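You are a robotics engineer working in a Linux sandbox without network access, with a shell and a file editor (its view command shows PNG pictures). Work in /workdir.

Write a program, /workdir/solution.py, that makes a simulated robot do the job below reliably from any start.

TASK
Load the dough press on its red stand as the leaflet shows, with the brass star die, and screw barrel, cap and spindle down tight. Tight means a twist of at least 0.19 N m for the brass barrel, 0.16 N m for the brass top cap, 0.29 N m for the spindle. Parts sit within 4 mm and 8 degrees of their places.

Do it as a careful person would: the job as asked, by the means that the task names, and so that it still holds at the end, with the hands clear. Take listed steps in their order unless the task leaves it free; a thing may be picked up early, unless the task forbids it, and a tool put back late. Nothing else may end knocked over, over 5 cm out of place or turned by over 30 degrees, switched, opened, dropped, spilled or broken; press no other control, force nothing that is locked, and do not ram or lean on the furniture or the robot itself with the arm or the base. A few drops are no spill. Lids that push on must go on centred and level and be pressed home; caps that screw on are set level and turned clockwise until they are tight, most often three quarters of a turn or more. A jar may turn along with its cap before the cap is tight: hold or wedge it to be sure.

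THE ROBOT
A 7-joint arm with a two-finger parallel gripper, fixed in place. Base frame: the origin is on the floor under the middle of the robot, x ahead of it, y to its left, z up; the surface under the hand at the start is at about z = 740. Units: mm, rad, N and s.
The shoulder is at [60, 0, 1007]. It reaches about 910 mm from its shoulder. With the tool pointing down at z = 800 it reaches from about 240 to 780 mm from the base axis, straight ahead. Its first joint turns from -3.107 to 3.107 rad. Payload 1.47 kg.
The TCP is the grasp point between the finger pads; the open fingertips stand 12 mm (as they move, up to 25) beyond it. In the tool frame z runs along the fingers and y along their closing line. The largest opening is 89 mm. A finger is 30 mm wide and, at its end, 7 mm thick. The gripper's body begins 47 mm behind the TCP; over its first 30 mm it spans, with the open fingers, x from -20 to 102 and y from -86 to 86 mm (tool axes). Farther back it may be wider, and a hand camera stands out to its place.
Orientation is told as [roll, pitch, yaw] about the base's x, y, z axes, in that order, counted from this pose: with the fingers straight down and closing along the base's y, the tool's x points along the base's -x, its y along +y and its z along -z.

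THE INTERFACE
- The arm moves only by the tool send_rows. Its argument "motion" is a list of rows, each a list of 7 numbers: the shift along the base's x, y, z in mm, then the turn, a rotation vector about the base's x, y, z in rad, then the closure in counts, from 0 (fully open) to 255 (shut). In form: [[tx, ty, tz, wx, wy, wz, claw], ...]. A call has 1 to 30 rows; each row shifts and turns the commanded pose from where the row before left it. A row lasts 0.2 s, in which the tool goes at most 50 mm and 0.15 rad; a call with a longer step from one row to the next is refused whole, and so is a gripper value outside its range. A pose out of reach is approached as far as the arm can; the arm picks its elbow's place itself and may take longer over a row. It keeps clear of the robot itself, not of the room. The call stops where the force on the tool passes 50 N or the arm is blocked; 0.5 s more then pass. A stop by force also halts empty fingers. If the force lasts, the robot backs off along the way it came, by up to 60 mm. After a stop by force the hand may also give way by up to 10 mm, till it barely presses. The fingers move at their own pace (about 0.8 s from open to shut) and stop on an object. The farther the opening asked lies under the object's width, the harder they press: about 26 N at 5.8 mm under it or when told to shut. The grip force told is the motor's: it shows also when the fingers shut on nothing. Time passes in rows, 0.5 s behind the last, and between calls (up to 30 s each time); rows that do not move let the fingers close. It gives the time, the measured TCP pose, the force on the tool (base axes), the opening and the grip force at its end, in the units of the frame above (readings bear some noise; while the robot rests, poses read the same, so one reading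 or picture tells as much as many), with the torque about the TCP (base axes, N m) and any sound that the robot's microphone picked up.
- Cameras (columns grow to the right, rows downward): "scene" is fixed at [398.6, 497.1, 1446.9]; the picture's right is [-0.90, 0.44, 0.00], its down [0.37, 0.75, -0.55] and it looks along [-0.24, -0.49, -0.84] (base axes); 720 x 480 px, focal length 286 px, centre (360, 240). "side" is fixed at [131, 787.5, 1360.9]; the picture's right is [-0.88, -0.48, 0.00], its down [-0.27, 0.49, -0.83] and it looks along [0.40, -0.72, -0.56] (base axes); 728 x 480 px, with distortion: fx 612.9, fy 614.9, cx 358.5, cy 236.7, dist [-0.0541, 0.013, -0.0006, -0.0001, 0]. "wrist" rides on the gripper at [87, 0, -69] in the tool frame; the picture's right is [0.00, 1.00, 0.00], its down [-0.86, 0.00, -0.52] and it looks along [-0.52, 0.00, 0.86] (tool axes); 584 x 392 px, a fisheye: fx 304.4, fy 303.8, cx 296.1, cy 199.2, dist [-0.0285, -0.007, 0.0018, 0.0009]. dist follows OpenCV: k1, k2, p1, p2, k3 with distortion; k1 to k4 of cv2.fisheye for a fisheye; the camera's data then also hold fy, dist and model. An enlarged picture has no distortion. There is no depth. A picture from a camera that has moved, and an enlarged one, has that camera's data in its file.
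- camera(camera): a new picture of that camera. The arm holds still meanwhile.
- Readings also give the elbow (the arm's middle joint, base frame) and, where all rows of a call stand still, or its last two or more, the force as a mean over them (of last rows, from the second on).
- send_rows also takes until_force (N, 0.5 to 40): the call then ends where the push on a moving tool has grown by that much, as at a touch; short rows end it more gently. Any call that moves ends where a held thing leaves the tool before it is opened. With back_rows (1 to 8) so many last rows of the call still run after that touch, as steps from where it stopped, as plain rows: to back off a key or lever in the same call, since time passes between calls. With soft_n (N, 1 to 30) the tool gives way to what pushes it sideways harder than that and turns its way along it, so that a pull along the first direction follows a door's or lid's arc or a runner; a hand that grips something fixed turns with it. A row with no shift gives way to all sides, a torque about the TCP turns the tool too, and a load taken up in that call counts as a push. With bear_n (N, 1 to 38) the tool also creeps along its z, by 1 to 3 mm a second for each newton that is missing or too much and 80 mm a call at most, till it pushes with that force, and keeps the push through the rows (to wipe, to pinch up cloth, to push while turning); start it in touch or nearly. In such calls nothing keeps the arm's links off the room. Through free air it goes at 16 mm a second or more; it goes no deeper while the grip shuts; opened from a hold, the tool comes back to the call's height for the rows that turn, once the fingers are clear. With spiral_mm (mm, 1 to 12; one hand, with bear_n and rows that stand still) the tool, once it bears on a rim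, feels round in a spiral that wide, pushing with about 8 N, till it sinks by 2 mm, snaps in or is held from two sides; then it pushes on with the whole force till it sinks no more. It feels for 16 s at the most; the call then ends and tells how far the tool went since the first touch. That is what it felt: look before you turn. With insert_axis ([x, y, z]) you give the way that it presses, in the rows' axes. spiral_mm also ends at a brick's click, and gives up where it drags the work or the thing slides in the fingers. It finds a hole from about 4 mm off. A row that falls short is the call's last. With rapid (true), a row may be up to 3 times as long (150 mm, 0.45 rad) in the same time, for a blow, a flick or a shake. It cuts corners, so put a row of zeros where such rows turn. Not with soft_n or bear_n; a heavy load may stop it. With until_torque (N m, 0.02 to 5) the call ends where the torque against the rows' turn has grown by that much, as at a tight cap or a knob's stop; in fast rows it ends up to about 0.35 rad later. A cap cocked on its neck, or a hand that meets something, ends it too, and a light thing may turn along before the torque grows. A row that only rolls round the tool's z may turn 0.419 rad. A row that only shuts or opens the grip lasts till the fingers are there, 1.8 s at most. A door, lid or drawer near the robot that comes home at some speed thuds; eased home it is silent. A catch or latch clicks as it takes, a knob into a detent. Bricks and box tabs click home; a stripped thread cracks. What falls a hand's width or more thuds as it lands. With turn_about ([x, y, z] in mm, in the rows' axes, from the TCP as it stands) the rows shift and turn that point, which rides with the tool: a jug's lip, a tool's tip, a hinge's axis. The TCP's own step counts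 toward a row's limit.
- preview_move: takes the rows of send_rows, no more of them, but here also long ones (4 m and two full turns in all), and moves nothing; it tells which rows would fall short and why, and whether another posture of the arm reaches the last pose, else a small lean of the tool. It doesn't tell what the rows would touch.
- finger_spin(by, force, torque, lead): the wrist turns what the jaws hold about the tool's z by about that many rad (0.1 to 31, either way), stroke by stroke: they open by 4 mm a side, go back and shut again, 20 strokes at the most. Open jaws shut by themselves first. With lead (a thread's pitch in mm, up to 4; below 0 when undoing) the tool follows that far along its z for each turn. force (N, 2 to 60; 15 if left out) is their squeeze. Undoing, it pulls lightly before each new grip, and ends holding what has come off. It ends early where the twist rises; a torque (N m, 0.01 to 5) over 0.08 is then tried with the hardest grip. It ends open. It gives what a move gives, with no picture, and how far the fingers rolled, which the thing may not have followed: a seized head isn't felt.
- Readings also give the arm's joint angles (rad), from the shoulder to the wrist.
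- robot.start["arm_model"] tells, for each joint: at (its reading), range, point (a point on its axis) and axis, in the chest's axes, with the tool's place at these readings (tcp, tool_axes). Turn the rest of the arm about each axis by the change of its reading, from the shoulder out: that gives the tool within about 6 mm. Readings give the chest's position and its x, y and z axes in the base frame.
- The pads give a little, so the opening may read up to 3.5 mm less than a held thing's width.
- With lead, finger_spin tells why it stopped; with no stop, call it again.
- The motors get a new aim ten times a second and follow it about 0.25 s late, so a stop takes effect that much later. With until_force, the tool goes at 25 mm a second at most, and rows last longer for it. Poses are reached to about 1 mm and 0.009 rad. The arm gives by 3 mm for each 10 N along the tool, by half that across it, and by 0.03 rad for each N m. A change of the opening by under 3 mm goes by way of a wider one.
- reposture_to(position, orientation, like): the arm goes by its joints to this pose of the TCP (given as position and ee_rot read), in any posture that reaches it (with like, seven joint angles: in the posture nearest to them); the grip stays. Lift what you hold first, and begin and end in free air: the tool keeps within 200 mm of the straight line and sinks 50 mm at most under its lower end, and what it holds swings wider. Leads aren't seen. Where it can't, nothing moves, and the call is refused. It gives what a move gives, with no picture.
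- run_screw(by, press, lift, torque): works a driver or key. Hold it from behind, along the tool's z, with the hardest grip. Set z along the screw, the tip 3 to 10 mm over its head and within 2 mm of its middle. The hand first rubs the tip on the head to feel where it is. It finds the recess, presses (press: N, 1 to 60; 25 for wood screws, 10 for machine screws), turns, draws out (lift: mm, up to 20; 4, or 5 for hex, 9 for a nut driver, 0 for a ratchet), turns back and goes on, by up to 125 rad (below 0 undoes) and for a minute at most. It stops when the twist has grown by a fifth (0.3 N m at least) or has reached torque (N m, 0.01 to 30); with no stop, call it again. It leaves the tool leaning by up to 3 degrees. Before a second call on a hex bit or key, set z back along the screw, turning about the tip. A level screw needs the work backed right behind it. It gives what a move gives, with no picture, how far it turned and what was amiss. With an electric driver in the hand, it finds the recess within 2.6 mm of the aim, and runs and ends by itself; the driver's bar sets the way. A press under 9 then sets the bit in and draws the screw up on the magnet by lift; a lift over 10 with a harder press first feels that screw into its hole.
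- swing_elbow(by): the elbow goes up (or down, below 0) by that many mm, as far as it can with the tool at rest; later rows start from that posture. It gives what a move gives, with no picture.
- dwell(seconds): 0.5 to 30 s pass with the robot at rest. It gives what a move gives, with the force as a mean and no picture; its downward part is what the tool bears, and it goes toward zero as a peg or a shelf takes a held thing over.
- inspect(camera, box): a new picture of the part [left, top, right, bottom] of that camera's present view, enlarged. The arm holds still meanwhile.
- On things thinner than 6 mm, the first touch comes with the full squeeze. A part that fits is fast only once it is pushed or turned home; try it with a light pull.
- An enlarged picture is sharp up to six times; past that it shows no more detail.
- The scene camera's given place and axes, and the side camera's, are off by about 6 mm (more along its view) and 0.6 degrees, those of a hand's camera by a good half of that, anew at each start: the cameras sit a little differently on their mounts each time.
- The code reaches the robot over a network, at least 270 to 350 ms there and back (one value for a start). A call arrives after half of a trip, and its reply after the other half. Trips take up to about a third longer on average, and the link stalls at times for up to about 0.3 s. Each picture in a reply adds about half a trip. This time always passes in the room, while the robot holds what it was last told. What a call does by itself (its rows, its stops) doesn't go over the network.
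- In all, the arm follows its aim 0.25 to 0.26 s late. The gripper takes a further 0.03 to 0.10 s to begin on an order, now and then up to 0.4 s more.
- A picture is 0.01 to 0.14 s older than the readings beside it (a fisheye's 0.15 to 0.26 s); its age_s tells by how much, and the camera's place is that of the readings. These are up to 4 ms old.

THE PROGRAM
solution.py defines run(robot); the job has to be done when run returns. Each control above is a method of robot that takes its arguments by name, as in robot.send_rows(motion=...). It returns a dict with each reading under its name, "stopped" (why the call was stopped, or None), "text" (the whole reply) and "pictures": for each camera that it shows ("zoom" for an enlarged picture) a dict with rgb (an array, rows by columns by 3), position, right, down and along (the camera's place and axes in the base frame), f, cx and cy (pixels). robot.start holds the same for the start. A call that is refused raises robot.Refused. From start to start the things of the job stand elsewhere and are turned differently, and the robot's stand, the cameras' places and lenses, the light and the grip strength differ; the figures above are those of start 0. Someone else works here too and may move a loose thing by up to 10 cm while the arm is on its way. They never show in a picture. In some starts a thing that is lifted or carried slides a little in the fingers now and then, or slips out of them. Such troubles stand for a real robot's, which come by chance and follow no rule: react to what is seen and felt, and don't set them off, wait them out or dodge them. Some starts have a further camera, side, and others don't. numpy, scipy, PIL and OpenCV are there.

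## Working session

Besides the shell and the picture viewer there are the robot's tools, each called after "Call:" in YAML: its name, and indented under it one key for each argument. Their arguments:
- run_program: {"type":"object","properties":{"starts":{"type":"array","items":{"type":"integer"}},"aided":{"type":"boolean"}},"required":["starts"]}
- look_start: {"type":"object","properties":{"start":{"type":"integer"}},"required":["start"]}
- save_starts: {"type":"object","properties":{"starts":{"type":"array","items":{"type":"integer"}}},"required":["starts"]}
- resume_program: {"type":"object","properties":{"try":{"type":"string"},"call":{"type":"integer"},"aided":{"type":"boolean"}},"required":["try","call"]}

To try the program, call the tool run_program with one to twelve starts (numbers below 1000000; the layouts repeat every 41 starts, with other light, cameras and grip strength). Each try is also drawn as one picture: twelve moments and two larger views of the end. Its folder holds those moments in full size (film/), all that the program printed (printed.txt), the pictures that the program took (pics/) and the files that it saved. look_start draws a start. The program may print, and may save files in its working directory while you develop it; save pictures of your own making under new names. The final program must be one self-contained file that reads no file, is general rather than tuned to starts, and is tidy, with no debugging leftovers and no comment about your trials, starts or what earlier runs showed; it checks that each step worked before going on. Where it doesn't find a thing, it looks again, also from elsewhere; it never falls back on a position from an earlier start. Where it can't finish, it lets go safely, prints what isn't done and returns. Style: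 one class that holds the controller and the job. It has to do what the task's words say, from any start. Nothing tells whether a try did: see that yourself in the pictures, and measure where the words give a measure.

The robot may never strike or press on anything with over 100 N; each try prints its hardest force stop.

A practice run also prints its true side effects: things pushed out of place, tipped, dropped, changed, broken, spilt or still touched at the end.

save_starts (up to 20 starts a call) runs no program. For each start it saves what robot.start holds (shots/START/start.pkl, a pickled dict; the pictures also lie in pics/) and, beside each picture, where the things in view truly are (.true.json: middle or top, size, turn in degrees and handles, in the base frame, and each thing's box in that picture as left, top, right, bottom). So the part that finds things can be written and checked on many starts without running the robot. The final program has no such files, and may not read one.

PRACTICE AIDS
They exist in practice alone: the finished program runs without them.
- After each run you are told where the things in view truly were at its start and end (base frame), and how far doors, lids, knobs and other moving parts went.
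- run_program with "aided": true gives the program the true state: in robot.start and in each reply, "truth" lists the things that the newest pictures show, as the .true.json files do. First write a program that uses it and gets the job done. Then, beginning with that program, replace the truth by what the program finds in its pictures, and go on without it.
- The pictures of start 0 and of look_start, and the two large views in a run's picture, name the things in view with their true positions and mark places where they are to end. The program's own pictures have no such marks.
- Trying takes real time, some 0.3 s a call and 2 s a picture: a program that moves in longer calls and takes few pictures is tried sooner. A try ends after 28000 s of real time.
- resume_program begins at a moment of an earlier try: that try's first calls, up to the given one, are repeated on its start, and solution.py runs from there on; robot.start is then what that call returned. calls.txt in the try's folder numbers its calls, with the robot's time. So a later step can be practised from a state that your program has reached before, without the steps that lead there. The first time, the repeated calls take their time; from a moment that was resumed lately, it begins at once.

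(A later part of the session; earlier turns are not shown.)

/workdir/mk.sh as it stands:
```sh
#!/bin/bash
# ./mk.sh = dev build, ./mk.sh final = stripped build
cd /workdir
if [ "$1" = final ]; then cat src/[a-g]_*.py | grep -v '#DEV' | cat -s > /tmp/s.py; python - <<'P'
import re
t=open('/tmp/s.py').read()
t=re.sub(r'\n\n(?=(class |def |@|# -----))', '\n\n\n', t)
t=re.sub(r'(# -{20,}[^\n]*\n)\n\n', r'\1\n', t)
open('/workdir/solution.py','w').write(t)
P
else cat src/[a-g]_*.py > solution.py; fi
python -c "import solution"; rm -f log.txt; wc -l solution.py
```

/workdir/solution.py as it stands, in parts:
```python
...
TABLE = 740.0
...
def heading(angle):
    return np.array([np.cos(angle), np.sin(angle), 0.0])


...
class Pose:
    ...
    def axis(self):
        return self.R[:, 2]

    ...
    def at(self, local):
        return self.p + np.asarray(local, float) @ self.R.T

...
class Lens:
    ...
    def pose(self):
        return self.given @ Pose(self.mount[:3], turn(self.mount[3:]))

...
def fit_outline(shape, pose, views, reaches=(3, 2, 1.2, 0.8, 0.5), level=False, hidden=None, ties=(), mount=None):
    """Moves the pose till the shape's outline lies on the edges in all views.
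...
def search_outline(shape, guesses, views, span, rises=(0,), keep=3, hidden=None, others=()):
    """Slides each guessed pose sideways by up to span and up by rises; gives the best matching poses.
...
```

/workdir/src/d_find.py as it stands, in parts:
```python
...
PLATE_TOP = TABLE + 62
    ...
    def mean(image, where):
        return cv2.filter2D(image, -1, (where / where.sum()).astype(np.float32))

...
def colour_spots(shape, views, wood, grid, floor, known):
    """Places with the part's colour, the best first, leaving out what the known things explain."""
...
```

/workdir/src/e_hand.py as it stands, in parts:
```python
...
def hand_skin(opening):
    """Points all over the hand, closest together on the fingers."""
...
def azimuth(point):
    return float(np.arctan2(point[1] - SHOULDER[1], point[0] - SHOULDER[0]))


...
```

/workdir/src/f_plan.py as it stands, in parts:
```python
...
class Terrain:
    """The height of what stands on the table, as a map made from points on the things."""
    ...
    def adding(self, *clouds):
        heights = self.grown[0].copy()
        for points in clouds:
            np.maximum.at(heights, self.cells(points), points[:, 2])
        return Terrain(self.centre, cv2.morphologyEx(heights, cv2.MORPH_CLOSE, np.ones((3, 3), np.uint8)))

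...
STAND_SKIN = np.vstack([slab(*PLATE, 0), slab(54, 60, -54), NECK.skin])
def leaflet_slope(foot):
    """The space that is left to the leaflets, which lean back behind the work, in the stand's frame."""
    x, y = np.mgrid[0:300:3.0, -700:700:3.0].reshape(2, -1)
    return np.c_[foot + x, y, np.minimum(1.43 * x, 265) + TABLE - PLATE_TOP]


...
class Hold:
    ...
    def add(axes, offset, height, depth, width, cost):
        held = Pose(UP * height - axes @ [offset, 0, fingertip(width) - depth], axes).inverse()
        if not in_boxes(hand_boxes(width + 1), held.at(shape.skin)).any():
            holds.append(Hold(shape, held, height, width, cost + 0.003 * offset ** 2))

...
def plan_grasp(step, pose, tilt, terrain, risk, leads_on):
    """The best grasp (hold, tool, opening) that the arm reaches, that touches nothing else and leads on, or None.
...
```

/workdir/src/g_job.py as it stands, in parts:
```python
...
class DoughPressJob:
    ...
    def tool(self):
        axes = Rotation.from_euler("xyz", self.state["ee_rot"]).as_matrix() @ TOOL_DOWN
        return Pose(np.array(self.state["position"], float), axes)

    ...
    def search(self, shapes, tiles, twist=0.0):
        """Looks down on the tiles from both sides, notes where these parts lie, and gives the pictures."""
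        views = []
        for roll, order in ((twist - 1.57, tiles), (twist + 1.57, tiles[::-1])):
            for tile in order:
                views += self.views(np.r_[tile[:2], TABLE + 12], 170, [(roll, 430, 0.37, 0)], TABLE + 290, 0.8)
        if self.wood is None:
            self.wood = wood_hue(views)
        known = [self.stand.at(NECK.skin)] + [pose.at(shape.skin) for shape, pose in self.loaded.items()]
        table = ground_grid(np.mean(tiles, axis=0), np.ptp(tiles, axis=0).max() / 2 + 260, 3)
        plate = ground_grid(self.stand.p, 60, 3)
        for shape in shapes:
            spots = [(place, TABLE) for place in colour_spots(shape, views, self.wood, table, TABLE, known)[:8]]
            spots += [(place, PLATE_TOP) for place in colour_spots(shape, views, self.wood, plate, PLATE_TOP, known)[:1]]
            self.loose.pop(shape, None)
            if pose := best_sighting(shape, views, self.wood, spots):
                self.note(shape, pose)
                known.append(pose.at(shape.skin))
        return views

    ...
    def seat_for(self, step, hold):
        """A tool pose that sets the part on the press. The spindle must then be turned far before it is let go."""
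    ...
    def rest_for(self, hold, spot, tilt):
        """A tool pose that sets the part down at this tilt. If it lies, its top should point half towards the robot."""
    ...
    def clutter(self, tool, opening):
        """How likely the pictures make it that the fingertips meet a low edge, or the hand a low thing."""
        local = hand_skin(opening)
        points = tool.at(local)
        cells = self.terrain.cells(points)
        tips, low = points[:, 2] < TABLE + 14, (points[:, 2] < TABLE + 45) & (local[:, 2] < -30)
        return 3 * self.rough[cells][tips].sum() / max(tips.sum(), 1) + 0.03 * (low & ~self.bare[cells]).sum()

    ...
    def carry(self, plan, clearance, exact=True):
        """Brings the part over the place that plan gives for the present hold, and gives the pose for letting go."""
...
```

```bash
cd /workdir; cat src/c_view.py src/d_find.py
```

```text
# ---------------------------------------------------------------- pictures

MOUNT_SPREAD = np.array([4.0, 4.0, 4.0, 0.007, 0.007, 0.007])


class Lens:
    """A camera's place and optics. mount is the hand camera's measured offset, kept up to date."""

    def __init__(self, picture, mount=None):
        self.given = Pose(np.array(picture["position"], float),
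                          np.array([picture[key] for key in ("right", "down", "along")], float).T)
        self.mount = np.zeros(6) if mount is None else mount
        self.focal = np.array([picture["f"], picture.get("fy", picture["f"])], float)
        self.centre = np.array([picture["cx"], picture["cy"]], float)
        self.model, self.dist = picture.get("model"), picture.get("dist")
        self.size = np.array(picture["rgb"].shape[1::-1])

    @property
    def pose(self):
        return self.given @ Pose(self.mount[:3], turn(self.mount[3:]))

    def pixel(self, local):
        x, y, z = np.moveaxis(local, -1, 0)
        k = self.dist
        if self.model == "fisheye":
            off = np.hypot(x, y) + 1e-9
            t = np.arctan2(off, z)
            scale = t * (1 + k[0] * t ** 2 + k[1] * t ** 4 + k[2] * t ** 6 + k[3] * t ** 8) / off
            scale = np.where(t < 1.3, scale, 1e3 / off)
        else:
            scale = 1 / np.maximum(z, 1e-3)
            if self.model:
                r2 = np.minimum((x * x + y * y) * scale ** 2, 2.0)
                scale = scale * (1 + k[0] * r2 + k[1] * r2 ** 2)
        return self.centre + self.focal * np.stack([x * scale, y * scale], -1)

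    def project(self, points):
        return self.pixel(self.pose.local(points))

    def shows(self, pixels, margin=2):
        return np.all((pixels >= margin) & (pixels <= self.size - 1 - margin), axis=-1)

    def scale(self, point):
        """Pixels to the mm at this point."""
        probe = point + unit(np.cross(point - self.given.p, self.given.R[:, 1]))
        return norm(self.project(probe) - self.project(point))


def sample(image, pixels):
    """The image at these pixels, which come as rows by columns by 2."""
    pixels = np.clip(pixels, -9, 9999).astype(np.float32)
    return cv2.remap(image, pixels[..., 0], pixels[..., 1], cv2.INTER_LINEAR, borderMode=cv2.BORDER_REPLICATE)


def ramp(values, start, end):
    return np.clip((values - start) / (end - start), 0, 1).astype(np.float32)


def grow(image, cells):
    return cv2.dilate(image, cv2.getStructuringElement(cv2.MORPH_ELLIPSE, (2 * cells + 1,) * 2))


def hue_of(tone):
    """How far red exceeds green, and green exceeds blue."""
    return np.stack([tone[..., 2] / 1.5, tone[..., 1] - tone[..., 2] / 3], -1)


class View(Lens):
    """A picture as a tone of lightness, yellowness and redness, so that a change of colour outweighs a shadow."""
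    BINS = 8

    def __init__(self, picture, mount=None, blur=1.2):
        super().__init__(picture, mount)
        self.rgb = picture["rgb"]  #DEV
        smooth = cv2.GaussianBlur(picture["rgb"].astype(np.float32), (0, 0), blur)
        red, green, blue = cv2.split(np.log(smooth + 20))
        self.tone = np.dstack([(red + green + blue) / 3, (red + green) / 2 - blue, 1.5 * (red - green)])

    def edge_maps(self, low, high, step):
        """For each direction, how surely an edge runs that way nearby, in every step-th pixel from low to high."""
        cols, rows = (np.clip(np.arange(a, b), 0, size - 1) for a, b, size in zip(low, high, self.size))
        tone = self.tone[np.ix_(rows, cols)]
        if step > 1:
            tone = cv2.GaussianBlur(tone, (0, 0), 0.4 * step)[::step, ::step]
        gx, gy = (cv2.Sobel(tone, cv2.CV_32F, *order) / 8 for order in ((1, 0), (0, 1)))
        xx, xy, yy = (gx * gx).sum(2), (gx * gy).sum(2), (gy * gy).sum(2)
        strength = np.sqrt(np.hypot(xx - yy, 2 * xy))
        direction = np.arctan2(2 * xy, xx - yy) / 2
        here, across = np.dstack(np.indices(strength.shape)[::-1]), np.dstack([np.cos(direction), np.sin(direction)])
        crest = (strength >= sample(strength, here + across)) & (strength >= sample(strength, here - across))
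        sure = ramp(strength, 0.01, 0.05) * crest
        maps = []
        for k in range(self.BINS):
            own = sure * ramp(np.abs(wrap(2 * direction - 2 * np.pi * k / self.BINS)), 1.12, 0.42)
            maps.append(np.max([own, 0.92 * grow(own, 1), 0.68 * grow(own, 2)], axis=0))
        return maps

    def outline(self, shape, pose, spacing, hidden=None):
        """The shape's edge points in this view: in its own frame, in pixels, and their normals."""
        points, tangents = shape.outline(pose, self.pose.p, spacing)
        keep = self.shows(self.project(pose.at(points)))
        if hidden:
            keep &= ~hidden(pose.at(points), self.pose.p)
        points, tangents = points[keep], tangents[keep]
        pixels = self.project(pose.at(points))
        run = unit(self.project(pose.at(points + 0.2 * tangents)) - pixels)
        return points, pixels, np.c_[run[:, 1], -run[:, 0]]

    def nearest_edges(self, pixels, normals, reach):
        """How far along each normal the likeliest edge lies, and how sure that edge is."""
        steps = np.arange(-np.ceil(reach) - 1, np.ceil(reach) + 1.1, 0.5)
        line = pixels[:, None] + normals[:, None] * steps[:, None]
        beside = 1.5 * normals[:, None, ::-1] * [1, -1]
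        before, on, after = (sample(self.tone, line + side * beside) for side in (-1, 0, 1))
        slope = np.linalg.norm(np.gradient(before + on + after, axis=1), axis=2) * 2 / 3
        drift = np.linalg.norm(after - before, axis=2) / 3
        inner = slope[:, 1:-1]
        crest = (inner >= slope[:, :-2]) & (inner > slope[:, 2:]) & (inner > 1.8 * drift[:, 1:-1])
        merit = crest * inner / (inner + 0.04) * np.exp(-(steps[1:-1] / reach) ** 2)
        rows, best = np.arange(len(pixels)), merit.argmax(1) + 1
        left, top, right = (slope[rows, best + k] for k in (-1, 0, 1))
        offset = steps[best] + 0.25 * np.clip((right - left) / np.maximum(2 * top - left - right, 1e-9), -1, 1)
        sure = np.clip((top - 0.006) / 0.014, 0, 1) * crest[rows, best - 1]
        return offset, sure


@dataclass
class Fit:
    """A measured pose, with the share of its outline that the pictures bear out, and that outline's length."""
    pose: Pose
    support: float = 0.0
    length: float = 0.0

    @property
    def merit(self):
        return (self.support - 0.25) * np.sqrt(self.length)


def fit_outline(shape, pose, views, reaches=(3, 2, 1.2, 0.8, 0.5), level=False, hidden=None, ties=(), mount=None):
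    """Moves the pose till the shape's outline lies on the edges in all views.

    With level, the shape's axis stays as it is. Ties (height on the axis, place, direction, play) keep a
    point of the shape near a place in one direction. With mount, the hand camera's offset is fitted too.
    """
    spread = np.r_[[30.0] * 3, [1e-5 if level else 0.5] * 2, 0.5, MOUNT_SPREAD]
    unknowns = 6 if mount is None else 12
    for reach in reaches:
        rows, misses, weights, limits, agreed, lengths = [], [], [], [], [], []
        centre = pose.at(shape.middle)
        for view in views:
            scale = view.scale(centre)
            points, pixels, normals = view.outline(shape, pose, 1.5, hidden)
            if len(points) < 8:
                return Fit(pose)
            offset, sure = view.nearest_edges(pixels, normals, max(reach * scale, 2.0))
            camera, world = view.pose, pose.at(points)
            local = camera.local(world)
            pull = np.stack([((view.pixel(local + d) - pixels) * normals).sum(1) for d in np.eye(3) * 0.05], 1) * 20
            push = pull @ camera.R.T
            rows.append(np.c_[push, np.cross(world - centre, push), -pull, -np.cross(local, pull)][:, :unknowns])
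            misses.append(offset)
            weights.append(sure)
            limits.append(np.full(len(offset), max(0.4 * reach * scale, 0.7)))
            agreed.append(np.mean(sure * (np.abs(offset) < max(0.5 * scale, 1.4))))
            lengths.append(1.5 * len(points))
        for height, place, direction, play in ties:
            rows.append(np.r_[direction, np.cross(pose.along(height) - centre, direction)][None] / play)
            misses.append([(place - pose.along(height)) @ direction / play])
            weights.append([25.0])
            limits.append([4.0])
        jacobian, miss, weight, limit = np.vstack(rows), *map(np.concatenate, (misses, weights, limits))
        prior = np.zeros(unknowns) if mount is None else np.r_[np.zeros(6), -mount]
        stiffness = np.diag(25 / spread[:unknowns] ** 2)
        change = np.zeros(unknowns)
        for _ in range(4):
            trust = weight / (1 + ((miss - jacobian @ change) / limit) ** 2)
            weighted = jacobian.T * trust
            change = np.linalg.solve(weighted @ jacobian + stiffness, weighted @ miss + stiffness @ prior)
        rotation = turn(change[3:6])
        pose = Pose(centre + change[:3] + rotation @ (pose.p - centre), rotation @ pose.R)
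        if mount is not None:
            mount += change[6:]
    return Fit(pose, float(np.mean(sorted(agreed)[len(views) // 3:])), float(np.mean(lengths)))


def search_outline(shape, guesses, views, span, rises=(0,), keep=3, hidden=None, others=()):
    """Slides each guessed pose sideways by up to span and up by rises; gives the best matching poses.

    The edges of the others, given as (shape, pose), don't count.
    """
    shifts = np.vstack([ground_grid([0, 0], span, 1) + UP * rise for rise in rises])
    centre = np.mean([guess.at(shape.middle) for guess in guesses], axis=0)
    scores = np.zeros((len(guesses), *shifts.shape[:2]), np.float32)
    for view in views:
        scale = view.scale(centre)
        step = max(1, int(round(0.8 * scale)))
        slides = (view.project(centre + shifts) - view.project(centre)) / step
        half = int(np.abs(slides).max()) + 1
        outlines = [view.outline(shape, guess, 3.5, hidden)[1:] for guess in guesses]
        shown = np.vstack([pixels for pixels, _ in outlines]).astype(int)
        if not len(shown):
            continue
        low = shown.min(0) - (half + 4) * step
        maps = view.edge_maps(low, shown.max(0) + (half + 5) * step, step)
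        for other in others:
            for pixel in (view.outline(*other, 1.0)[1] - low) / step:
                for layer in maps:
                    cv2.circle(layer, np.round(pixel).astype(int), 2, 0, -1)
        for score, (pixels, normals) in zip(scores, outlines):
            bins = np.round(np.arctan2(normals[:, 1], normals[:, 0]) * view.BINS / np.pi).astype(int) % view.BINS
            votes = np.zeros((2 * half + 1,) * 2, np.float32)
            for (col, row), k in zip(np.round((pixels - low) / step).astype(int), bins):
                votes += maps[k][row - half:row + half + 1, col - half:col + half + 1]
            score += (sample(votes, slides + half) - 0.2 * len(bins)) / np.sqrt(len(bins) + 1)
    scores = scores.reshape(len(guesses), -1)
    return [guesses[k].shifted(shifts.reshape(-1, 3)[scores[k].argmax()]) for k in np.argsort(-scores.max(1))[:keep]]


# ---------------------------------------------------------------- finding things in wide pictures

PLATE_TOP = TABLE + 62
PLATE = np.array([36.0, 60.0])
SLIGHT_TILT = 0.05


def on_plane(view, image, grid, height, outside=0.0):
    """The image laid out on the level plane at this height."""
    pixels = view.project(grid + UP * height)
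    flat = sample(image, pixels)
    flat[~view.shows(pixels)] = outside
    return flat


def peaks(score, grid, apart, least):
    """The places where the score has a summit, the highest first, as (score, place)."""
    size = 2 * int(apart / (grid[1, 0, 0] - grid[0, 0, 0])) + 1
    rows, cols = np.nonzero((score >= ndimage.maximum_filter(score, size)) & (score > least))
    found = []
    for k in np.argsort(-score[rows, cols]):
        place = grid[rows[k], cols[k]]
        if all(norm(place - other) > apart for _, other in found):
            found.append((float(score[rows[k], cols[k]]), place))
    return found


def redness(view):
    red, yellow = cv2.split(hue_of(view.tone))
    return ramp(red - 0.8 * np.maximum(yellow, 0), 0.15, 0.35)


def wood_hue(views):
    return np.median(np.vstack([hue_of(view.tone[::8, ::8]).reshape(-1, 2) for view in views]), axis=0)


def colour_map(view, colour, wood):
    """How far each pixel has this colour. Hues count from the table's, which takes out the colour cast."""
    red, yellow = cv2.split(hue_of(view.tone) - wood)
    light = view.tone[..., 0] - np.median(view.tone[::8, ::8, 0])
    if colour == "gold":
        return ramp(yellow - 0.5 * red, 0.15, 0.3) * ramp(yellow, 0.1, 0.25)
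    if colour == "yellow":
        return ramp(yellow - 1.5 * red, 0.45, 0.6) * ramp(yellow, 0.42, 0.55)
    if colour == "white":
        return ramp(np.hypot(red + 0.18, (yellow + 0.24) * 0.7), 0.14, 0.08) * ramp(light, -0.8, -0.5)
    return ramp(0.8 * red - yellow, 0.06, 0.11) * ramp(np.abs(red - 0.04), 0.19, 0.12) * ramp(light, -0.05, -0.25)


def neck_scores(view, grid):
    """For each place, how much it looks like a ring on a red plate."""
    cell = grid[1, 0, 0] - grid[0, 0, 0]
    off = np.linalg.norm(ground_grid([0, 0], cell * (40 // cell), cell), axis=2)

    def mean(image, where):
        return cv2.filter2D(image, -1, (where / where.sum()).astype(np.float32))

    red = redness(view)
    plate, top = on_plane(view, red, grid, PLATE_TOP), on_plane(view, red, grid, PLATE_TOP + NECK.height, 1.0)
    return mean(plate, np.abs(off - 35) < 4) * (1 - mean(top, np.abs(off - 22.3) < 2.6)) * (0.6 + 0.4 * mean(top, off < 14))


def plate_scores(view, place, yaws):
    """For each yaw, how well the red patch round this place matches the stand's top plate."""
    local = ground_grid([0, 0], 78, 2)
    red = on_plane(view, redness(view), local + place * [1, 1, 0], PLATE_TOP)
    scores = []
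    for yaw in yaws:
        beyond = (np.abs(local @ turn(UP * yaw))[..., :2] - PLATE).max(2)
        inside = (beyond < -2) & (np.linalg.norm(local, axis=2) > 31)
        scores.append(red[inside].mean() - 0.6 * red[(beyond > 3) & (beyond < 14)].mean())
    return np.array(scores)


def stand_candidates(views):
    """Where the stand may be, the likeliest first, as (score, place of the neck's foot)."""
    grid = ground_grid([200, 0], 780, 3)
    found = []
    for view in views:
        for score, place in peaks(neck_scores(view, grid), grid, 50, 0.15)[:6]:
            found.append((score * plate_scores(view, place, np.arange(24) * np.pi / 24).max(), place + UP * PLATE_TOP))
    merged = []
    for _, place in sorted(found, key=lambda entry: -entry[0]):
        if all(norm(place - other) > 40 for _, other in merged):
            merged.append((sum(score for score, other in found if norm(place - other) < 40), place))
    return sorted(merged, key=lambda entry: -entry[0])


def locate_neck(place, views, mount):
    """Fits the neck's place and the hand camera's offset together, from each view's own sighting."""
    sightings = []
    for view in views:
        guesses = [upright(place + unit(place - view.pose.p) * farther) for farther in range(-18, 19, 3)]
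        fits = [fit_outline(NECK, guess, [view], (1.5, 1, 0.6, 0.5), level=True)
                for guess in search_outline(NECK, guesses, [view], 18, keep=4)]
        fit = max(fits, key=lambda fit: fit.support)
        sightings.append((view.pose.local(fit.pose.along(NECK.height)), fit.support ** 4))

    def misses(values):
        mount[:] = values[3:]
        seen = []
        for view, (sighted, weight) in zip(views, sightings):
            top = view.pose.local(values[:3] + UP * NECK.height)
            seen += [*(weight * np.cross(unit(top), sighted) / 0.2), weight * (norm(top) - norm(sighted)) / 3]
        return np.r_[seen, (values[2] - PLATE_TOP) / 3, mount / MOUNT_SPREAD]

    values = least_squares(misses, np.r_[place, mount], x_scale=np.r_[1, 1, 1, MOUNT_SPREAD], loss="soft_l1").x
    mount[:] = values[3:]
    return fit_outline(NECK, upright(values[:3]), views, (1, 0.6, 0.5, 0.5), level=True, mount=mount)


def views_of(shape, centre, views):
    """The views that show most of a part at this place."""
    return [view for view in views if view.shows(view.project(centre), 0.3 * shape.reach * view.scale(centre))]


def identify(shape, place, views, floor, hidden=None, known=()):
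    """The pose near place that best explains the views, among the known ones and the ways the part may rest."""
    guesses = shape.resting_poses(place, floor, shape.stable + shape.askew)
    ranked = search_outline(shape, guesses, views, 18, range(-1, 13, 2), None, hidden)
    guesses = [*known, *ranked[:5]]
    if known:
        guesses += [next(guess for guess in ranked if abs(guess.tilt - tilt) < 0.01) for tilt in shape.stable]
    return max((fit_outline(shape, guess, views, hidden=hidden) for guess in guesses), key=lambda fit: fit.merit)


def identify_anyhow(shape, place, views, hidden, others, wood, to_beat):
    """The best pose near place at any tilt and height, for a part that has fallen onto or against the others."""
    poses, fits = shape.resting_poses(place, TABLE, np.linspace(0, np.pi, 13)), [to_beat]
    for rise in (-16, 0, 16):
        guesses = [pose.shifted(place + UP * rise - pose.at(shape.mark)) for pose in poses]
        fits += [fit_outline(shape, guess, views, hidden=hidden)
                 for guess in search_outline(shape, guesses, views, 24, range(-8, 9, 2), 6, hidden, others)]
    return max(fits, key=lambda fit: fit.merit * colour_share(shape, fit.pose, views, wood, hidden) ** 2)


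def fit_held(shape, thought, height, tool, view, hidden):
    """The part's pose in the fingers. It may have slid between the pads, and pitched about their closing line.

    One picture tells its distance poorly, so a slide across the fingers is believed only where it clearly shows.
    """
    pinch, (sideways, closing, _) = thought.along(height), tool.R.T
    between = [(h, thought.along(h), closing, 0.7) for h in (0, shape.height)]

    def best(pitches, slides, ties, keep):
        guesses = [thought.turned(closing * pitch, pinch).shifted(sideways * slide - UP * sunk)
                   for pitch, slide, sunk in product(pitches, slides, (0, 5, 10, 15))]
        guesses = [thought] + search_outline(shape, guesses, [view], 4, range(-3, 4), keep, hidden)
        fits = [fit_outline(shape, guess, [view], (2, 1.2, 0.8, 0.5), hidden=hidden, ties=ties) for guess in guesses]
        return max(fits, key=lambda fit: fit.support - 0.005 * norm(fit.pose.along(height) - pinch)
                   - 0.3 * angle_between(fit.pose.axis, thought.axis))

    ties = between + [(height, pinch, sideways, 1.0)]
    fit = best(np.linspace(-0.6, 0.6, 25), [0], ties, 6)
    log(f'held tied {fit.support:.2f} {np.degrees(angle_between(fit.pose.axis, thought.axis)):.1f}', end=' ')  #DEV
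    if fit.support < (0.7 if norm(fit.pose.along(height) - pinch) < 2 else 0.88):
        slid = best(np.linspace(-0.6, 0.6, 17), range(-15, 16, 5), between, 10)
        log(f'slid {slid.support:.2f} {np.degrees(angle_between(slid.pose.axis, thought.axis)):.1f} {(slid.pose.along(height) - pinch) @ sideways:.1f}', end=' ')  #DEV
        if slid.support > fit.support + (0.06 if abs((slid.pose.along(height) - pinch) @ sideways) > 2 else 0.15):
            return slid
    if angle_between(fit.pose.axis, thought.axis) < SLIGHT_TILT:
        guess = fit.pose.turned(swing(fit.pose.axis, thought.axis), fit.pose.along(height))
        level = fit_outline(shape, guess, [view], (1.2, 0.8, 0.5), level=True, hidden=hidden, ties=ties[2:])
        log(f'level {level.support:.2f}', end=' ')  #DEV
        if level.support > fit.support - 0.04:
            return level
    return fit


def colour_share(shape, pose, views, wood, hidden=None):
    """How much of the part that can be seen has its colour, in the view with the least glare."""
    shares = [0.0]
    for view in views:
        points = pose.at(shape.mark + 0.85 * (shape.coloured - shape.mark))
        points = points[~hidden(points, view.pose.p)] if hidden else points
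        if len(points):
            shares.append(float(sample(colour_map(view, shape.colour, wood), view.project(points)[None]).mean()))
    return max(shares)


def colour_spots(shape, views, wood, grid, floor, known):
    """Places with the part's colour, the best first, leaving out what the known things explain."""
    maps = [colour_map(view, shape.colour, wood) for view in views]
    for view, image in zip(views, maps):
        for points in known:
            pixels = view.project(points)
            if view.shows(pixels).any():
                cv2.fillConvexPoly(image, cv2.convexHull(pixels.astype(np.int32)), 0)
    spread = 0.45 * np.linalg.norm(shape.coloured - shape.mark, axis=1).max() / (grid[1, 0, 0] - grid[0, 0, 0])
    spots = []
    for height in {5 * round(pose.at(shape.mark)[2] / 5 + 1) for pose in shape.resting_poses(UP, floor, shape.stable)}:
        layers = np.array([on_plane(view, image, grid, height, np.nan) for view, image in zip(views, maps)])
        seen, layers = np.isfinite(layers).sum(0), np.nan_to_num(layers)
        agreed = (layers.max(0) * layers.sum(0) / np.maximum(seen, 1) * (seen > 1)).astype(np.float32)
        score = cv2.GaussianBlur(agreed, (0, 0), spread) - 0.9 * cv2.GaussianBlur(agreed, (0, 0), 2.2 * spread)
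        spots += [(value, place + UP * height) for value, place in peaks(score, grid, 20, 0.03)]
    places = []
    for _, place in sorted(spots, key=lambda spot: -spot[0]):
        if all(norm((place - other)[:2]) > 18 for other in places):
            places.append(place)
    return places


def best_sighting(shape, views, wood, spots):
    """The pose that suits the part best in outline and colour, from the spots (place, floor), or None."""
    best, best_merit = None, 0.0
    for place, floor in spots:
        near = views_of(shape, place, views)
        if len(near) > 1:
            fit = identify(shape, place, near, floor)
            share = colour_share(shape, fit.pose, near, wood)
            if fit.support > 0.45 and share > 0.4 and fit.merit * share > best_merit:
                best, best_merit = fit.pose, fit.merit * share
                if fit.support * share > 0.7:
                    break
    return best


def table_maps(views, grid, wood):
    """For each place on the table: how strong an edge most views show there, and whether they show bare wood."""
    strips = []
    for strip in np.array_split(grid, 16):
        flats = np.array([on_plane(view, view.tone, strip, TABLE + 5, np.nan) for view in views])
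        edges = np.sqrt(sum((slope ** 2).sum(3) for slope in np.gradient(flats, axis=(1, 2))))
        layers = np.stack([edges, np.linalg.norm(hue_of(flats) - wood, axis=3)], -1)
        strips.append(np.ma.median(np.ma.masked_invalid(layers), axis=0).filled(9.0))
    edge, tint = cv2.split(np.vstack(strips))
    rough = ramp(edge / (grid[1, 0, 0] - grid[0, 0, 0]), 0.03, 0.06)
    return rough, (cv2.blur(rough, (5, 5)) < 0.15) & (cv2.blur(tint, (5, 5)) < 0.17)
```

```bash
cd /workdir; cat src/e_hand.py src/f_plan.py
```

```text
# ---------------------------------------------------------------- the hand and the arm

FULL_OPENING = 88.7
CAMERA = Pose(np.array([87.0, 0.0, -69.0]), np.array([[0, 1, 0], [-0.8557, 0, -0.5175], [-0.5175, 0, 0.8557]]).T)
SHOULDER = np.array([60.0, 0.0, 1007.0])
UPPER_ARM, FOREARM = 297.7, 351.1


def fingertip(opening):
    """How far the fingertips stand beyond the TCP."""
    return float(np.sqrt(55 ** 2 - (opening / 2 - 9) ** 2)) - 29.6


def hand_boxes(opening):
    """One half of the hand as boxes in the tool's frame, the two of the finger first."""
    pad, tip, link = opening / 2, fingertip(opening), 60 + 0.3 * opening
    return np.array([
        [[-16, pad, tip - 8], [16, pad + 7, tip]],
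        [[-16, pad, tip - 40], [16, pad + 14, tip - 8]],
        [[-16, pad, tip - 60], [16, pad + 20, tip - 38]],
        [[-16, pad, -80], [16, (pad + 20 + link) / 2, tip - 48]],
        [[-16, pad, -80], [16, link, tip - 58]],
        [[-22, 0, -70], [29, 52, -47]],
        [[-38, 0, -150], [38, 52, -66]],
        [[-57, 0, -122], [-30, 18, -78]],
        [[74, 0, -98], [111, 16, -61]],
        [[30, 0, -128], [80, 10, -80]],
        [[-45, 0, -300], [45, 56, -150]]], float)


@cache
def hand_skin(opening):
    """Points all over the hand, closest together on the fingers."""
    points = []
    for k, (low, high) in enumerate(hand_boxes(opening)):
        counts = np.ceil((high - low) / (4 if k < 2 else 11)).astype(int)
        steps = np.indices(counts + 1).reshape(3, -1).T / counts
        points.append(low + (high - low) * steps[(steps % 1 == 0).any(1)])
    points = np.vstack(points)
    return np.vstack([points, points * [1, -1, 1]])


def in_boxes(boxes, local, margin=0.0):
    """Which points lie in one of the boxes or in its mirror image."""
    local = np.stack([local[..., 0], np.abs(local[..., 1]), local[..., 2]], -1)[..., None, :]
    return ((local > boxes[:, 0] - margin) & (local < boxes[:, 1] + margin)).all(-1).any(-1)


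def azimuth(point):
    return float(np.arctan2(point[1] - SHOULDER[1], point[0] - SHOULDER[0]))


def wrist_of(tool):
    """With the elbow up: the wrist's place from the shoulder, the forearm's direction and that on to the tool's axis."""
    flange = tool.along(-247) - SHOULDER
    forearm = outward = unit(flange * [1, 1, 0])
    for _ in range(3):
        across = unit(forearm - tool.axis * (forearm @ tool.axis))
        across = across if across @ outward > 0 else -across
        wrist = flange - 76 * across
        stretch = norm(wrist)
        dip = np.arccos(np.clip((stretch ** 2 + FOREARM ** 2 - UPPER_ARM ** 2) / (2 * stretch * FOREARM), -1, 1))
        forearm = turn(unit(np.cross(UP, wrist)) * (dip + 0.22)) @ unit(wrist)
    return wrist, forearm, across


def posture(tool):
    """With the elbow up: the arm's stretch, the wrist's bend and the last joint's angle."""
    wrist, forearm, across = wrist_of(tool)
    bend = np.arctan2(forearm @ across, forearm @ tool.axis)
    return norm(wrist), float(bend), float(np.arctan2(-across @ tool.R[:, 1], across @ tool.R[:, 0]))


def arm_underside(tool):
    """Points under the middle of the wrist and of the forearm."""
    wrist, forearm, _ = wrist_of(tool)
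    return SHOULDER + wrist - np.outer(np.arange(0, 201, 40), forearm) - 65 * UP


def reachable(tool, spare=8.0):
    stretch, bend, roll = posture(tool)
    return 135 + spare < stretch < UPPER_ARM + FOREARM - spare and bend > 0.15 and -2.75 < roll < 2.55


def rolled_axes(point, roll, lean=0.0):
    """The tool's axes over this point, with the last joint near roll and the back leaning to the robot."""
    bearing = azimuth(point)
    return tool_axes(bearing - np.pi - roll, UP * np.cos(lean) - heading(bearing) * np.sin(lean))


def sweep(start, goal, step, start_roll=None):
    """Poses from start to goal, on an arc round the shoulder and within the last joint's range."""
    ends = []
    for pose, joint in ((start, start_roll), (goal, None)):
        yaw, lean = yaw_and_lean(pose.R)
        bearing, joint = azimuth(pose.p), posture(pose)[2] if joint is None else joint
        roll = joint + wrap(bearing - np.pi - yaw - joint)
        ends.append(np.r_[norm((pose.p - SHOULDER)[:2]), bearing, pose.p[2], roll, turn(-UP * bearing) @ lean])
    change = ends[1] - ends[0]
    length = norm([change[0], change[1] * max(ends[0][0], ends[1][0]), change[2]])
    angle = abs(change[1] - change[3]) + norm(change[4:]) + abs(change[1]) * max(norm(end[4:]) for end in ends)
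    poses = []
    for radius, bearing, height, roll, *lean in np.linspace(*ends, int(max(length / step, angle / 0.14)) + 2):
        axes = turn(turn(UP * bearing) @ lean) @ tool_axes(bearing - np.pi - roll)
        poses.append(Pose(SHOULDER * [1, 1, 0] + radius * heading(bearing) + UP * height, axes))
    return poses


def viewing_pose(target, roll, distance, slant, floor, lean=0.0):
    """A tool pose with the target in the picture, slant off the tool's axis, and the hand above floor."""
    ray = np.array([-np.sin(slant), 0, np.cos(slant)])
    for lean in np.arange(lean, 1.0, 0.1):
        axes = rolled_axes(target, roll, lean)
        tool = Pose(target - axes @ (CAMERA.p + distance * ray), axes)
        rise = max(0.0, floor - tool.at(hand_skin(FULL_OPENING))[:, 2].min())
        tool = tool.shifted(axes @ ray * rise / (axes @ ray)[2])
        if reachable(tool, 20):
            return tool
    return None


# ---------------------------------------------------------------- planning

@dataclass(frozen=True)
class Step:
    """One picture of the leaflet. Heights are those of the part's foot over the stand's plate.

    grips are (height of the pads' middle on the part, reach of the fingertips past it, width there);
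    by_faces is such a grip on the part's flat faces, for when it lies.
    The part is set on at seat, or let go up to fall above that. It ends at home, screwed with at least torque.
    """
    shape: Shape
    grips: tuple
    seat: float
    home: float
    fall: float = 0.0
    torque: float = 0.0
    by_faces: tuple = ()


STEPS = (
    Step(DIE, ((8.6, 3.4, 47), (7.3, 2, 47)), seat=8, home=8),
    Step(BARREL, ((72, 16, 50), (50, 11, 50)), seat=11.2, home=1.5, torque=0.19),
    Step(DOUGH, ((34, 8, 38), (24, 8, 38)), seat=19.5, home=19.5, fall=62, by_faces=(24, 8, 48)),
    Step(PISTON, ((20, 6.5, 16), (7, 4.5, 41)), seat=67.5, home=67.5, fall=19, by_faces=(6, -9.5, 12)),
    Step(CAP, ((9, 6, 57.6), (14.5, 3.5, 57.6)), seat=92.5, home=83.5, torque=0.16),
    Step(SPINDLE, ((83, 10, 64), (83, 5, 64), (50, 4, 11.6)), seat=105.7, home=93.5, torque=0.29))
LEAN_LIMIT = 1.1
YAWS = np.radians(np.arange(0, 360, 15))
PITCH = 3.0
FIRM_TWIST = 0.41


class Terrain:
    """The height of what stands on the table, as a map made from points on the things."""
    CELL, HALF = 2.0, 320

    def __init__(self, centre, heights=None):
        self.centre = centre[:2]
        self.grown = {0: np.full((2 * self.HALF + 1,) * 2, TABLE, np.float32) if heights is None else heights}

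    def adding(self, *clouds):
        heights = self.grown[0].copy()
        for points in clouds:
            np.maximum.at(heights, self.cells(points), points[:, 2])
        return Terrain(self.centre, cv2.morphologyEx(heights, cv2.MORPH_CLOSE, np.ones((3, 3), np.uint8)))

    def cells(self, points):
        index = np.clip((points[..., :2] - self.centre) / self.CELL + self.HALF + 0.5, 0, 2 * self.HALF).astype(int)
        return index[..., 0], index[..., 1]

    def height(self, points, margin=0):
        """The greatest height within margin of each point."""
        if margin not in self.grown:
            self.grown[margin] = grow(self.grown[0], int(margin / self.CELL))
        return self.grown[margin][self.cells(points)]

    def gap(self, points, margin=0):
        """How far the points could sink together."""
        return float((points[:, 2] - self.height(points, margin)).min())

    def hides(self, points, eye):
        sight = points[:, None] + unit(eye - points)[:, None] * np.arange(5.0, 150.0, 3.0)[:, None]
        return (sight[..., 2] < self.height(sight) - 2).any(1)


def slab(half_x, half_y, height):
    grid = ground_grid([0, 0], max(half_x, half_y), 2).reshape(-1, 3)
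    return grid[(np.abs(grid[:, 0]) <= half_x) & (np.abs(grid[:, 1]) <= half_y)] + UP * height


STAND_SKIN = np.vstack([slab(*PLATE, 0), slab(54, 60, -54), NECK.skin])


def leaflet_slope(foot):
    """The space that is left to the leaflets, which lean back behind the work, in the stand's frame."""
    x, y = np.mgrid[0:300:3.0, -700:700:3.0].reshape(2, -1)
    return np.c_[foot + x, y, np.minimum(1.43 * x, 265) + TABLE - PLATE_TOP]


def ground_under(shape, pose):
    """What the part rests on: a level patch or, if it stands askew, the slope up to the edge that tips it."""
    points = ground_grid(pose.at(shape.middle), shape.reach + 25, 2).reshape(-1, 3)
    points[:, 2] = lowest = pose.at(shape.skin)[:, 2].min()
    if pose.tilt < 0.7:
        points[:, 2] += np.clip((pose.p - points) @ pose.axis / pose.axis[2], 0, 14)
    return points[points[:, 2] >= lowest] - UP


@dataclass(eq=False)
class Hold:
    """A way to hold a part: its pose in the tool's frame, where it is pinched, its width there and a cost."""
    shape: Shape
    held: Pose
    height: float
    width: float
    cost: float = 0.0

    @property
    def pitch(self):
        return angle_between(self.held.axis, -UP)

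    @property
    def standoff(self):
        """How far the tool must draw back for its fingertips to be well clear of the part."""
        return fingertip(self.width) - self.held.at(self.shape.skin)[:, 2].min() + 14


@cache
def holds_of(step):
    """All ways to hold the part: down its axis, pitched about the pads' closing line, and by its faces."""
    shape, holds = step.shape, []

    def add(axes, offset, height, depth, width, cost):
        held = Pose(UP * height - axes @ [offset, 0, fingertip(width) - depth], axes).inverse()
        if not in_boxes(hand_boxes(width + 1), held.at(shape.skin)).any():
            holds.append(Hold(shape, held, height, width, cost + 0.003 * offset ** 2))

    for rank, grip in enumerate(step.grips):
        add(TOOL_DOWN, 0, *grip, 0.6 * rank)
        for pitch, side, offset in product(np.radians([10, 20, *range(30, 181, 15)]), (1, -1), (0, 8, -8, 13, -13)):
            add(turn([0, side * pitch, 0]) @ TOOL_DOWN, offset, *grip, 0.6 * rank)
    if step.by_faces:
        for side in (1, -1):
            add(turn([0, np.pi / 2, 0]) @ tool_axes(side * np.pi / 2), 0, *step.by_faces, 1.3)
    return holds


def lean_of(tool):
    return float(np.arccos(np.clip(-tool.axis[2], -1, 1)))


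def crowding(terrain, points):
    """How near the points come to the things beside them: 0 for plenty of room, infinite for a touch."""
    for margin, cost in ((2, np.inf), (4, 2.5), (8, 1.0), (16, 0.3)):
        if terrain.gap(points, margin) < 0.4:
            return cost
    return 0.0


def arm_gap(terrain, tool):
    return terrain.gap(arm_underside(tool), 56)


def plan_grasp(step, pose, tilt, terrain, risk, leads_on):
    """The best grasp (hold, tool, opening) that the arm reaches, that touches nothing else and leads on, or None.

    tilt is that at which the part is to be let go.
    The queue holds each grasp first at the least that it can cost, and once checked at its full cost.
    """
    queue, order = [], count()
    for yaw in np.linspace(0, 2 * np.pi, 36 if len(step.shape.bodies) == 1 else 2, endpoint=False):
        part = pose @ Pose(np.zeros(3), turn(UP * yaw))
        for hold in holds_of(step):
            tool = part @ hold.held.inverse()
            if lean_of(tool) < LEAN_LIMIT:
                heappush(queue, (hold.cost + lean_of(tool) + 3 * abs(hold.pitch - tilt), next(order), hold, tool, None))
    while queue:
        cost, _, hold, tool, opening = heappop(queue)
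        back = tool.shifted(-tool.axis * hold.standoff)
        if opening:
            return hold, tool, opening
        if leads_on(hold) and reachable(tool) and reachable(back) and arm_gap(terrain, tool) > 0:
            for opening, narrow in ((max(hold.width + 14, 36), 0.0), (hold.width + 7, 0.5)):
                swept = np.vstack([tool.at(hand_skin(opening)), tool.at(hand_skin(hold.width)), back.at(hand_skin(opening))])
                more = narrow + crowding(terrain, swept) + 0.1 * abs(posture(tool)[2]) + risk(tool, opening)
                if np.isfinite(more):
                    heappush(queue, (cost + more, next(order), hold, tool, opening))
    return None


def free_turn(tool, about, most):
    """How far the arm can turn the tool clockwise round the upright line through about."""
    for angle in np.arange(0.0, most, 0.3):
        if not reachable(tool.turned(-UP * (angle + 0.3), about)):
            return angle
    return most


def plan_release(hold, places, terrain, fall, roll):
    """The best tool pose for letting the part go in one of these poses or up to fall above it, or None."""
    options = []
    for rank, place in places:
        tool = place @ hold.held.inverse()
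        if lean_of(tool) > LEAN_LIMIT:
            continue
        hand = np.vstack([tool.at(hand_skin(hold.width)), tool.at(hand_skin(hold.width + 8))])
        rise = max(0.0, (1.5 if fall else 0.2) - terrain.gap(hand))
        tool = tool.shifted(UP * rise)
        if rise <= fall + 2.5 and reachable(tool) and reachable(tool.shifted(UP * 50)) and arm_gap(terrain, tool) > 0:
            crowded = terrain.gap(hand[hand[:, 2] > hand[:, 2].min() + 35] + UP * rise, 16) < 0
            options.append((rank + crowded + 0.3 * abs(posture(tool)[2] - roll), tool))
    return min(options, key=lambda option: option[0], default=(0, None))[1]
```

```bash
cd /workdir; ./mk.sh final; awk 'length>120{print FILENAME":"NR": "length": "$0}' solution.py; grep -n "DEV\|truth\|log(\|keep(" solution.py
```

```text
1652 solution.py
solution.py:533: 124:     return mean(plate, np.abs(off - 35) < 4) * (1 - mean(top, np.abs(off - 22.3) < 2.6)) * (0.6 + 0.4 * mean(top, off < 14))
solution.py:755: 121:     """With the elbow up: the wrist's place from the shoulder, the forearm's direction and that on to the tool's axis."""
solution.py:984: 125:                 swept = np.vstack([tool.at(hand_skin(opening)), tool.at(hand_skin(hold.width)), back.at(hand_skin(opening))])
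solution.py:1183: 122:         self.around = Terrain(self.stand.p).adding(self.stand.at(STAND_SKIN), self.stand.at(leaflet_slope(foot)), *clouds)
solution.py:1203: 124:         stations = (2.5, 175, 0.55, 0), (1.2, 210, 0.3, 0.4), (0, 175, 0.55, 0), (-1.2, 175, 0.55, 0.4), (-2.5, 200, 0.3, 0)
solution.py:1228: 121:             spots += [(place, PLATE_TOP) for place in colour_spots(shape, views, self.wood, plate, PLATE_TOP, known)[:1]]
solution.py:1322: 121:                 places.append((6 * abs(pose.axis @ heading(azimuth(spot)) + 0.6) + self.clutter(tool, hold.width), pose))
solution.py:1348: 121:             leads_on = cache(lambda hold: self.seat_for(step, hold) if tilt is None else self.rest_for(hold, spot, tilt))
solution.py:1434: 122:             release = self.carry(lambda hold: self.rest_for(hold, spot, tilt), lambda place: 65 if in_post else 25, False)
solution.py:1560: 140:             fits = [fit_outline(shape, guess, views, hidden=hidden) for guess in search_outline(shape, guesses, views, 3, rises, 2, hidden)]
331:        red, green, blue = cv2.split(np.log(smooth + 20))
```

```bash
cd /workdir; rm -rf src_bak_2; cp -r src src_bak_2; python - <<'P'
def rep(f,a,b):
    t=open(f).read(); assert t.count(a)==1,(f,a,t.count(a)); open(f,'w').write(t.replace(a,b))
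rep('src/d_find.py','''    return mean(plate, np.abs(off - 35) < 4) * (1 - mean(top, np.abs(off - 22.3) < 2.6)) * (0.6 + 0.4 * mean(top, off < 14))
''','''    around, ring, inside = mean(plate, np.abs(off - 35) < 4), mean(top, np.abs(off - 22.3) < 2.6), mean(top, off < 14)
    return around * (1 - ring) * (0.6 + 0.4 * inside)
''')
rep('src/e_hand.py','''"""With the elbow up: the wrist's place from the shoulder, the forearm's direction and that on to the tool's axis."""''',
'''"""With the elbow up: the wrist's place from the shoulder, the forearm's direction and the next link's."""''')
rep('src/f_plan.py','''                swept = np.vstack([tool.at(hand_skin(opening)), tool.at(hand_skin(hold.width)), back.at(hand_skin(opening))])
''','''                spread, shut = hand_skin(opening), hand_skin(hold.width)
                swept = np.vstack([tool.at(spread), tool.at(shut), back.at(spread)])
''')
g='src/g_job.py'
rep(g,'''        self.around = Terrain(self.stand.p).adding(self.stand.at(STAND_SKIN), self.stand.at(leaflet_slope(foot)), *clouds)
''','''        clouds += [self.stand.at(STAND_SKIN), self.stand.at(leaflet_slope(foot))]
        self.around = Terrain(self.stand.p).adding(*clouds)
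''')
rep(g,'''        stations = (2.5, 175, 0.55, 0), (1.2, 210, 0.3, 0.4), (0, 175, 0.55, 0), (-1.2, 175, 0.55, 0.4), (-2.5, 200, 0.3, 0)
''','''        stations = [(2.5, 175, 0.55, 0), (1.2, 210, 0.3, 0.4), (0, 175, 0.55, 0),
                    (-1.2, 175, 0.55, 0.4), (-2.5, 200, 0.3, 0)]
''')
rep(g,'''            spots = [(place, TABLE) for place in colour_spots(shape, views, self.wood, table, TABLE, known)[:8]]
            spots += [(place, PLATE_TOP) for place in colour_spots(shape, views, self.wood, plate, PLATE_TOP, known)[:1]]
''','''            spots = [(place, floor) for grid, floor, most in ((table, TABLE, 8), (plate, PLATE_TOP, 1))
                     for place in colour_spots(shape, views, self.wood, grid, floor, known)[:most]]
''')
rep(g,'''                places.append((6 * abs(pose.axis @ heading(azimuth(spot)) + 0.6) + self.clutter(tool, hold.width), pose))
''','''                awry = abs(pose.axis @ heading(azimuth(spot)) + 0.6)
                places.append((6 * awry + self.clutter(tool, hold.width), pose))
''')
rep(g,'''            leads_on = cache(lambda hold: self.seat_for(step, hold) if tilt is None else self.rest_for(hold, spot, tilt))
            if grasp := plan_grasp(step, pose, tilt or 0.0, around, self.grasp_risk, leads_on):
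''','''            onward = cache(lambda hold: self.seat_for(step, hold) if tilt is None else self.rest_for(hold, spot, tilt))
            if grasp := plan_grasp(step, pose, tilt or 0.0, around, self.grasp_risk, onward):
''')
rep(g,'''            release = self.carry(lambda hold: self.rest_for(hold, spot, tilt), lambda place: 65 if in_post else 25, False)
''','''            clearance = 65 if in_post else 25
            release = self.carry(lambda hold: self.rest_for(hold, spot, tilt), lambda place: clearance, exact=False)
''')
rep(g,'''            fits = [fit_outline(shape, guess, views, hidden=hidden) for guess in search_outline(shape, guesses, views, 3, rises, 2, hidden)]
''','''            fits = [fit_outline(shape, guess, views, hidden=hidden)
                    for guess in search_outline(shape, guesses, views, 3, rises, 2, hidden)]
''')
P
./mk.sh final; awk 'length>120{print FILENAME":"NR": "length": "$0}' solution.py
python - <<'P'
import ast,re
t=open('/workdir/solution.py').read()
tree=ast.parse(t)
names=set()
for n in ast.walk(tree):
    if isinstance(n,(ast.FunctionDef,ast.ClassDef)): names.add(n.name)
for n in tree.body:
    if isinstance(n,ast.Assign):
        for x in ast.walk(n.targets[0]):
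            if isinstance(x,ast.Name): names.add(x.id)
    if isinstance(n,(ast.Import,ast.ImportFrom)):
        for a in n.names: names.add(a.asname or a.name)
for n in sorted(names):
    if len(re.findall(r'\b'+n+r'\b',t))<2: print('unused',n)
# unused locals
for f in ast.walk(tree):
    if isinstance(f,ast.FunctionDef):
        st={x.id for x in ast.walk(f) if isinstance(x,ast.Name) and isinstance(x.ctx,ast.Store)}|{a.arg for a in f.args.args}
        ld={x.id for x in ast.walk(f) if isinstance(x,ast.Name) and isinstance(x.ctx,ast.Load)}
        if st-ld-{'_','self'}: print(f.name,st-ld-{'_','self'})
for a in set(re.findall(r'self\.(\w+)',t)):
    if len(re.findall(r'\.'+a+r'\b',t))<2 and 'def '+a not in t: print('attr',a)
P
tail -30 solution.py
```

```text
1659 solution.py
unused __matmul__
search_outline {'score'}
attr length
attr SIGHT
            self.grip(max(self.state["opening"] + 12, 40))
        self.shift(-self.tool.axis * 40)

    def stand_clear(self):
        """Puts down whatever the hand still holds, and lifts the hand off the work."""
        if self.holding:
            try:
                self.set_down()
            except Mishap:
                self.feel(UP * (TABLE - self.tool.p[2]), 4, 4)
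                self.let_go()
        self.shift(UP * max(TABLE + 260 - self.tool.p[2], 0), 45)

    def run(self):
        try:
            self.raise_elbow()
            if not self.persist(self.find_stand, 2):
                raise Failure("the red stand wasn't found")
            self.persist(self.survey, 3)
            for step in STEPS:
                self.load(step)
            print("The press is loaded and screwed tight.")
        except (Failure, Mishap, self.robot.Refused) as trouble:
            left = ", ".join(step.shape.name for step in STEPS if step.shape not in self.loaded)
            print(f"Stopped, as {trouble}. Not done: {left}.")
        self.stand_clear()


def run(robot):
    DoughPressJob(robot).run()
```

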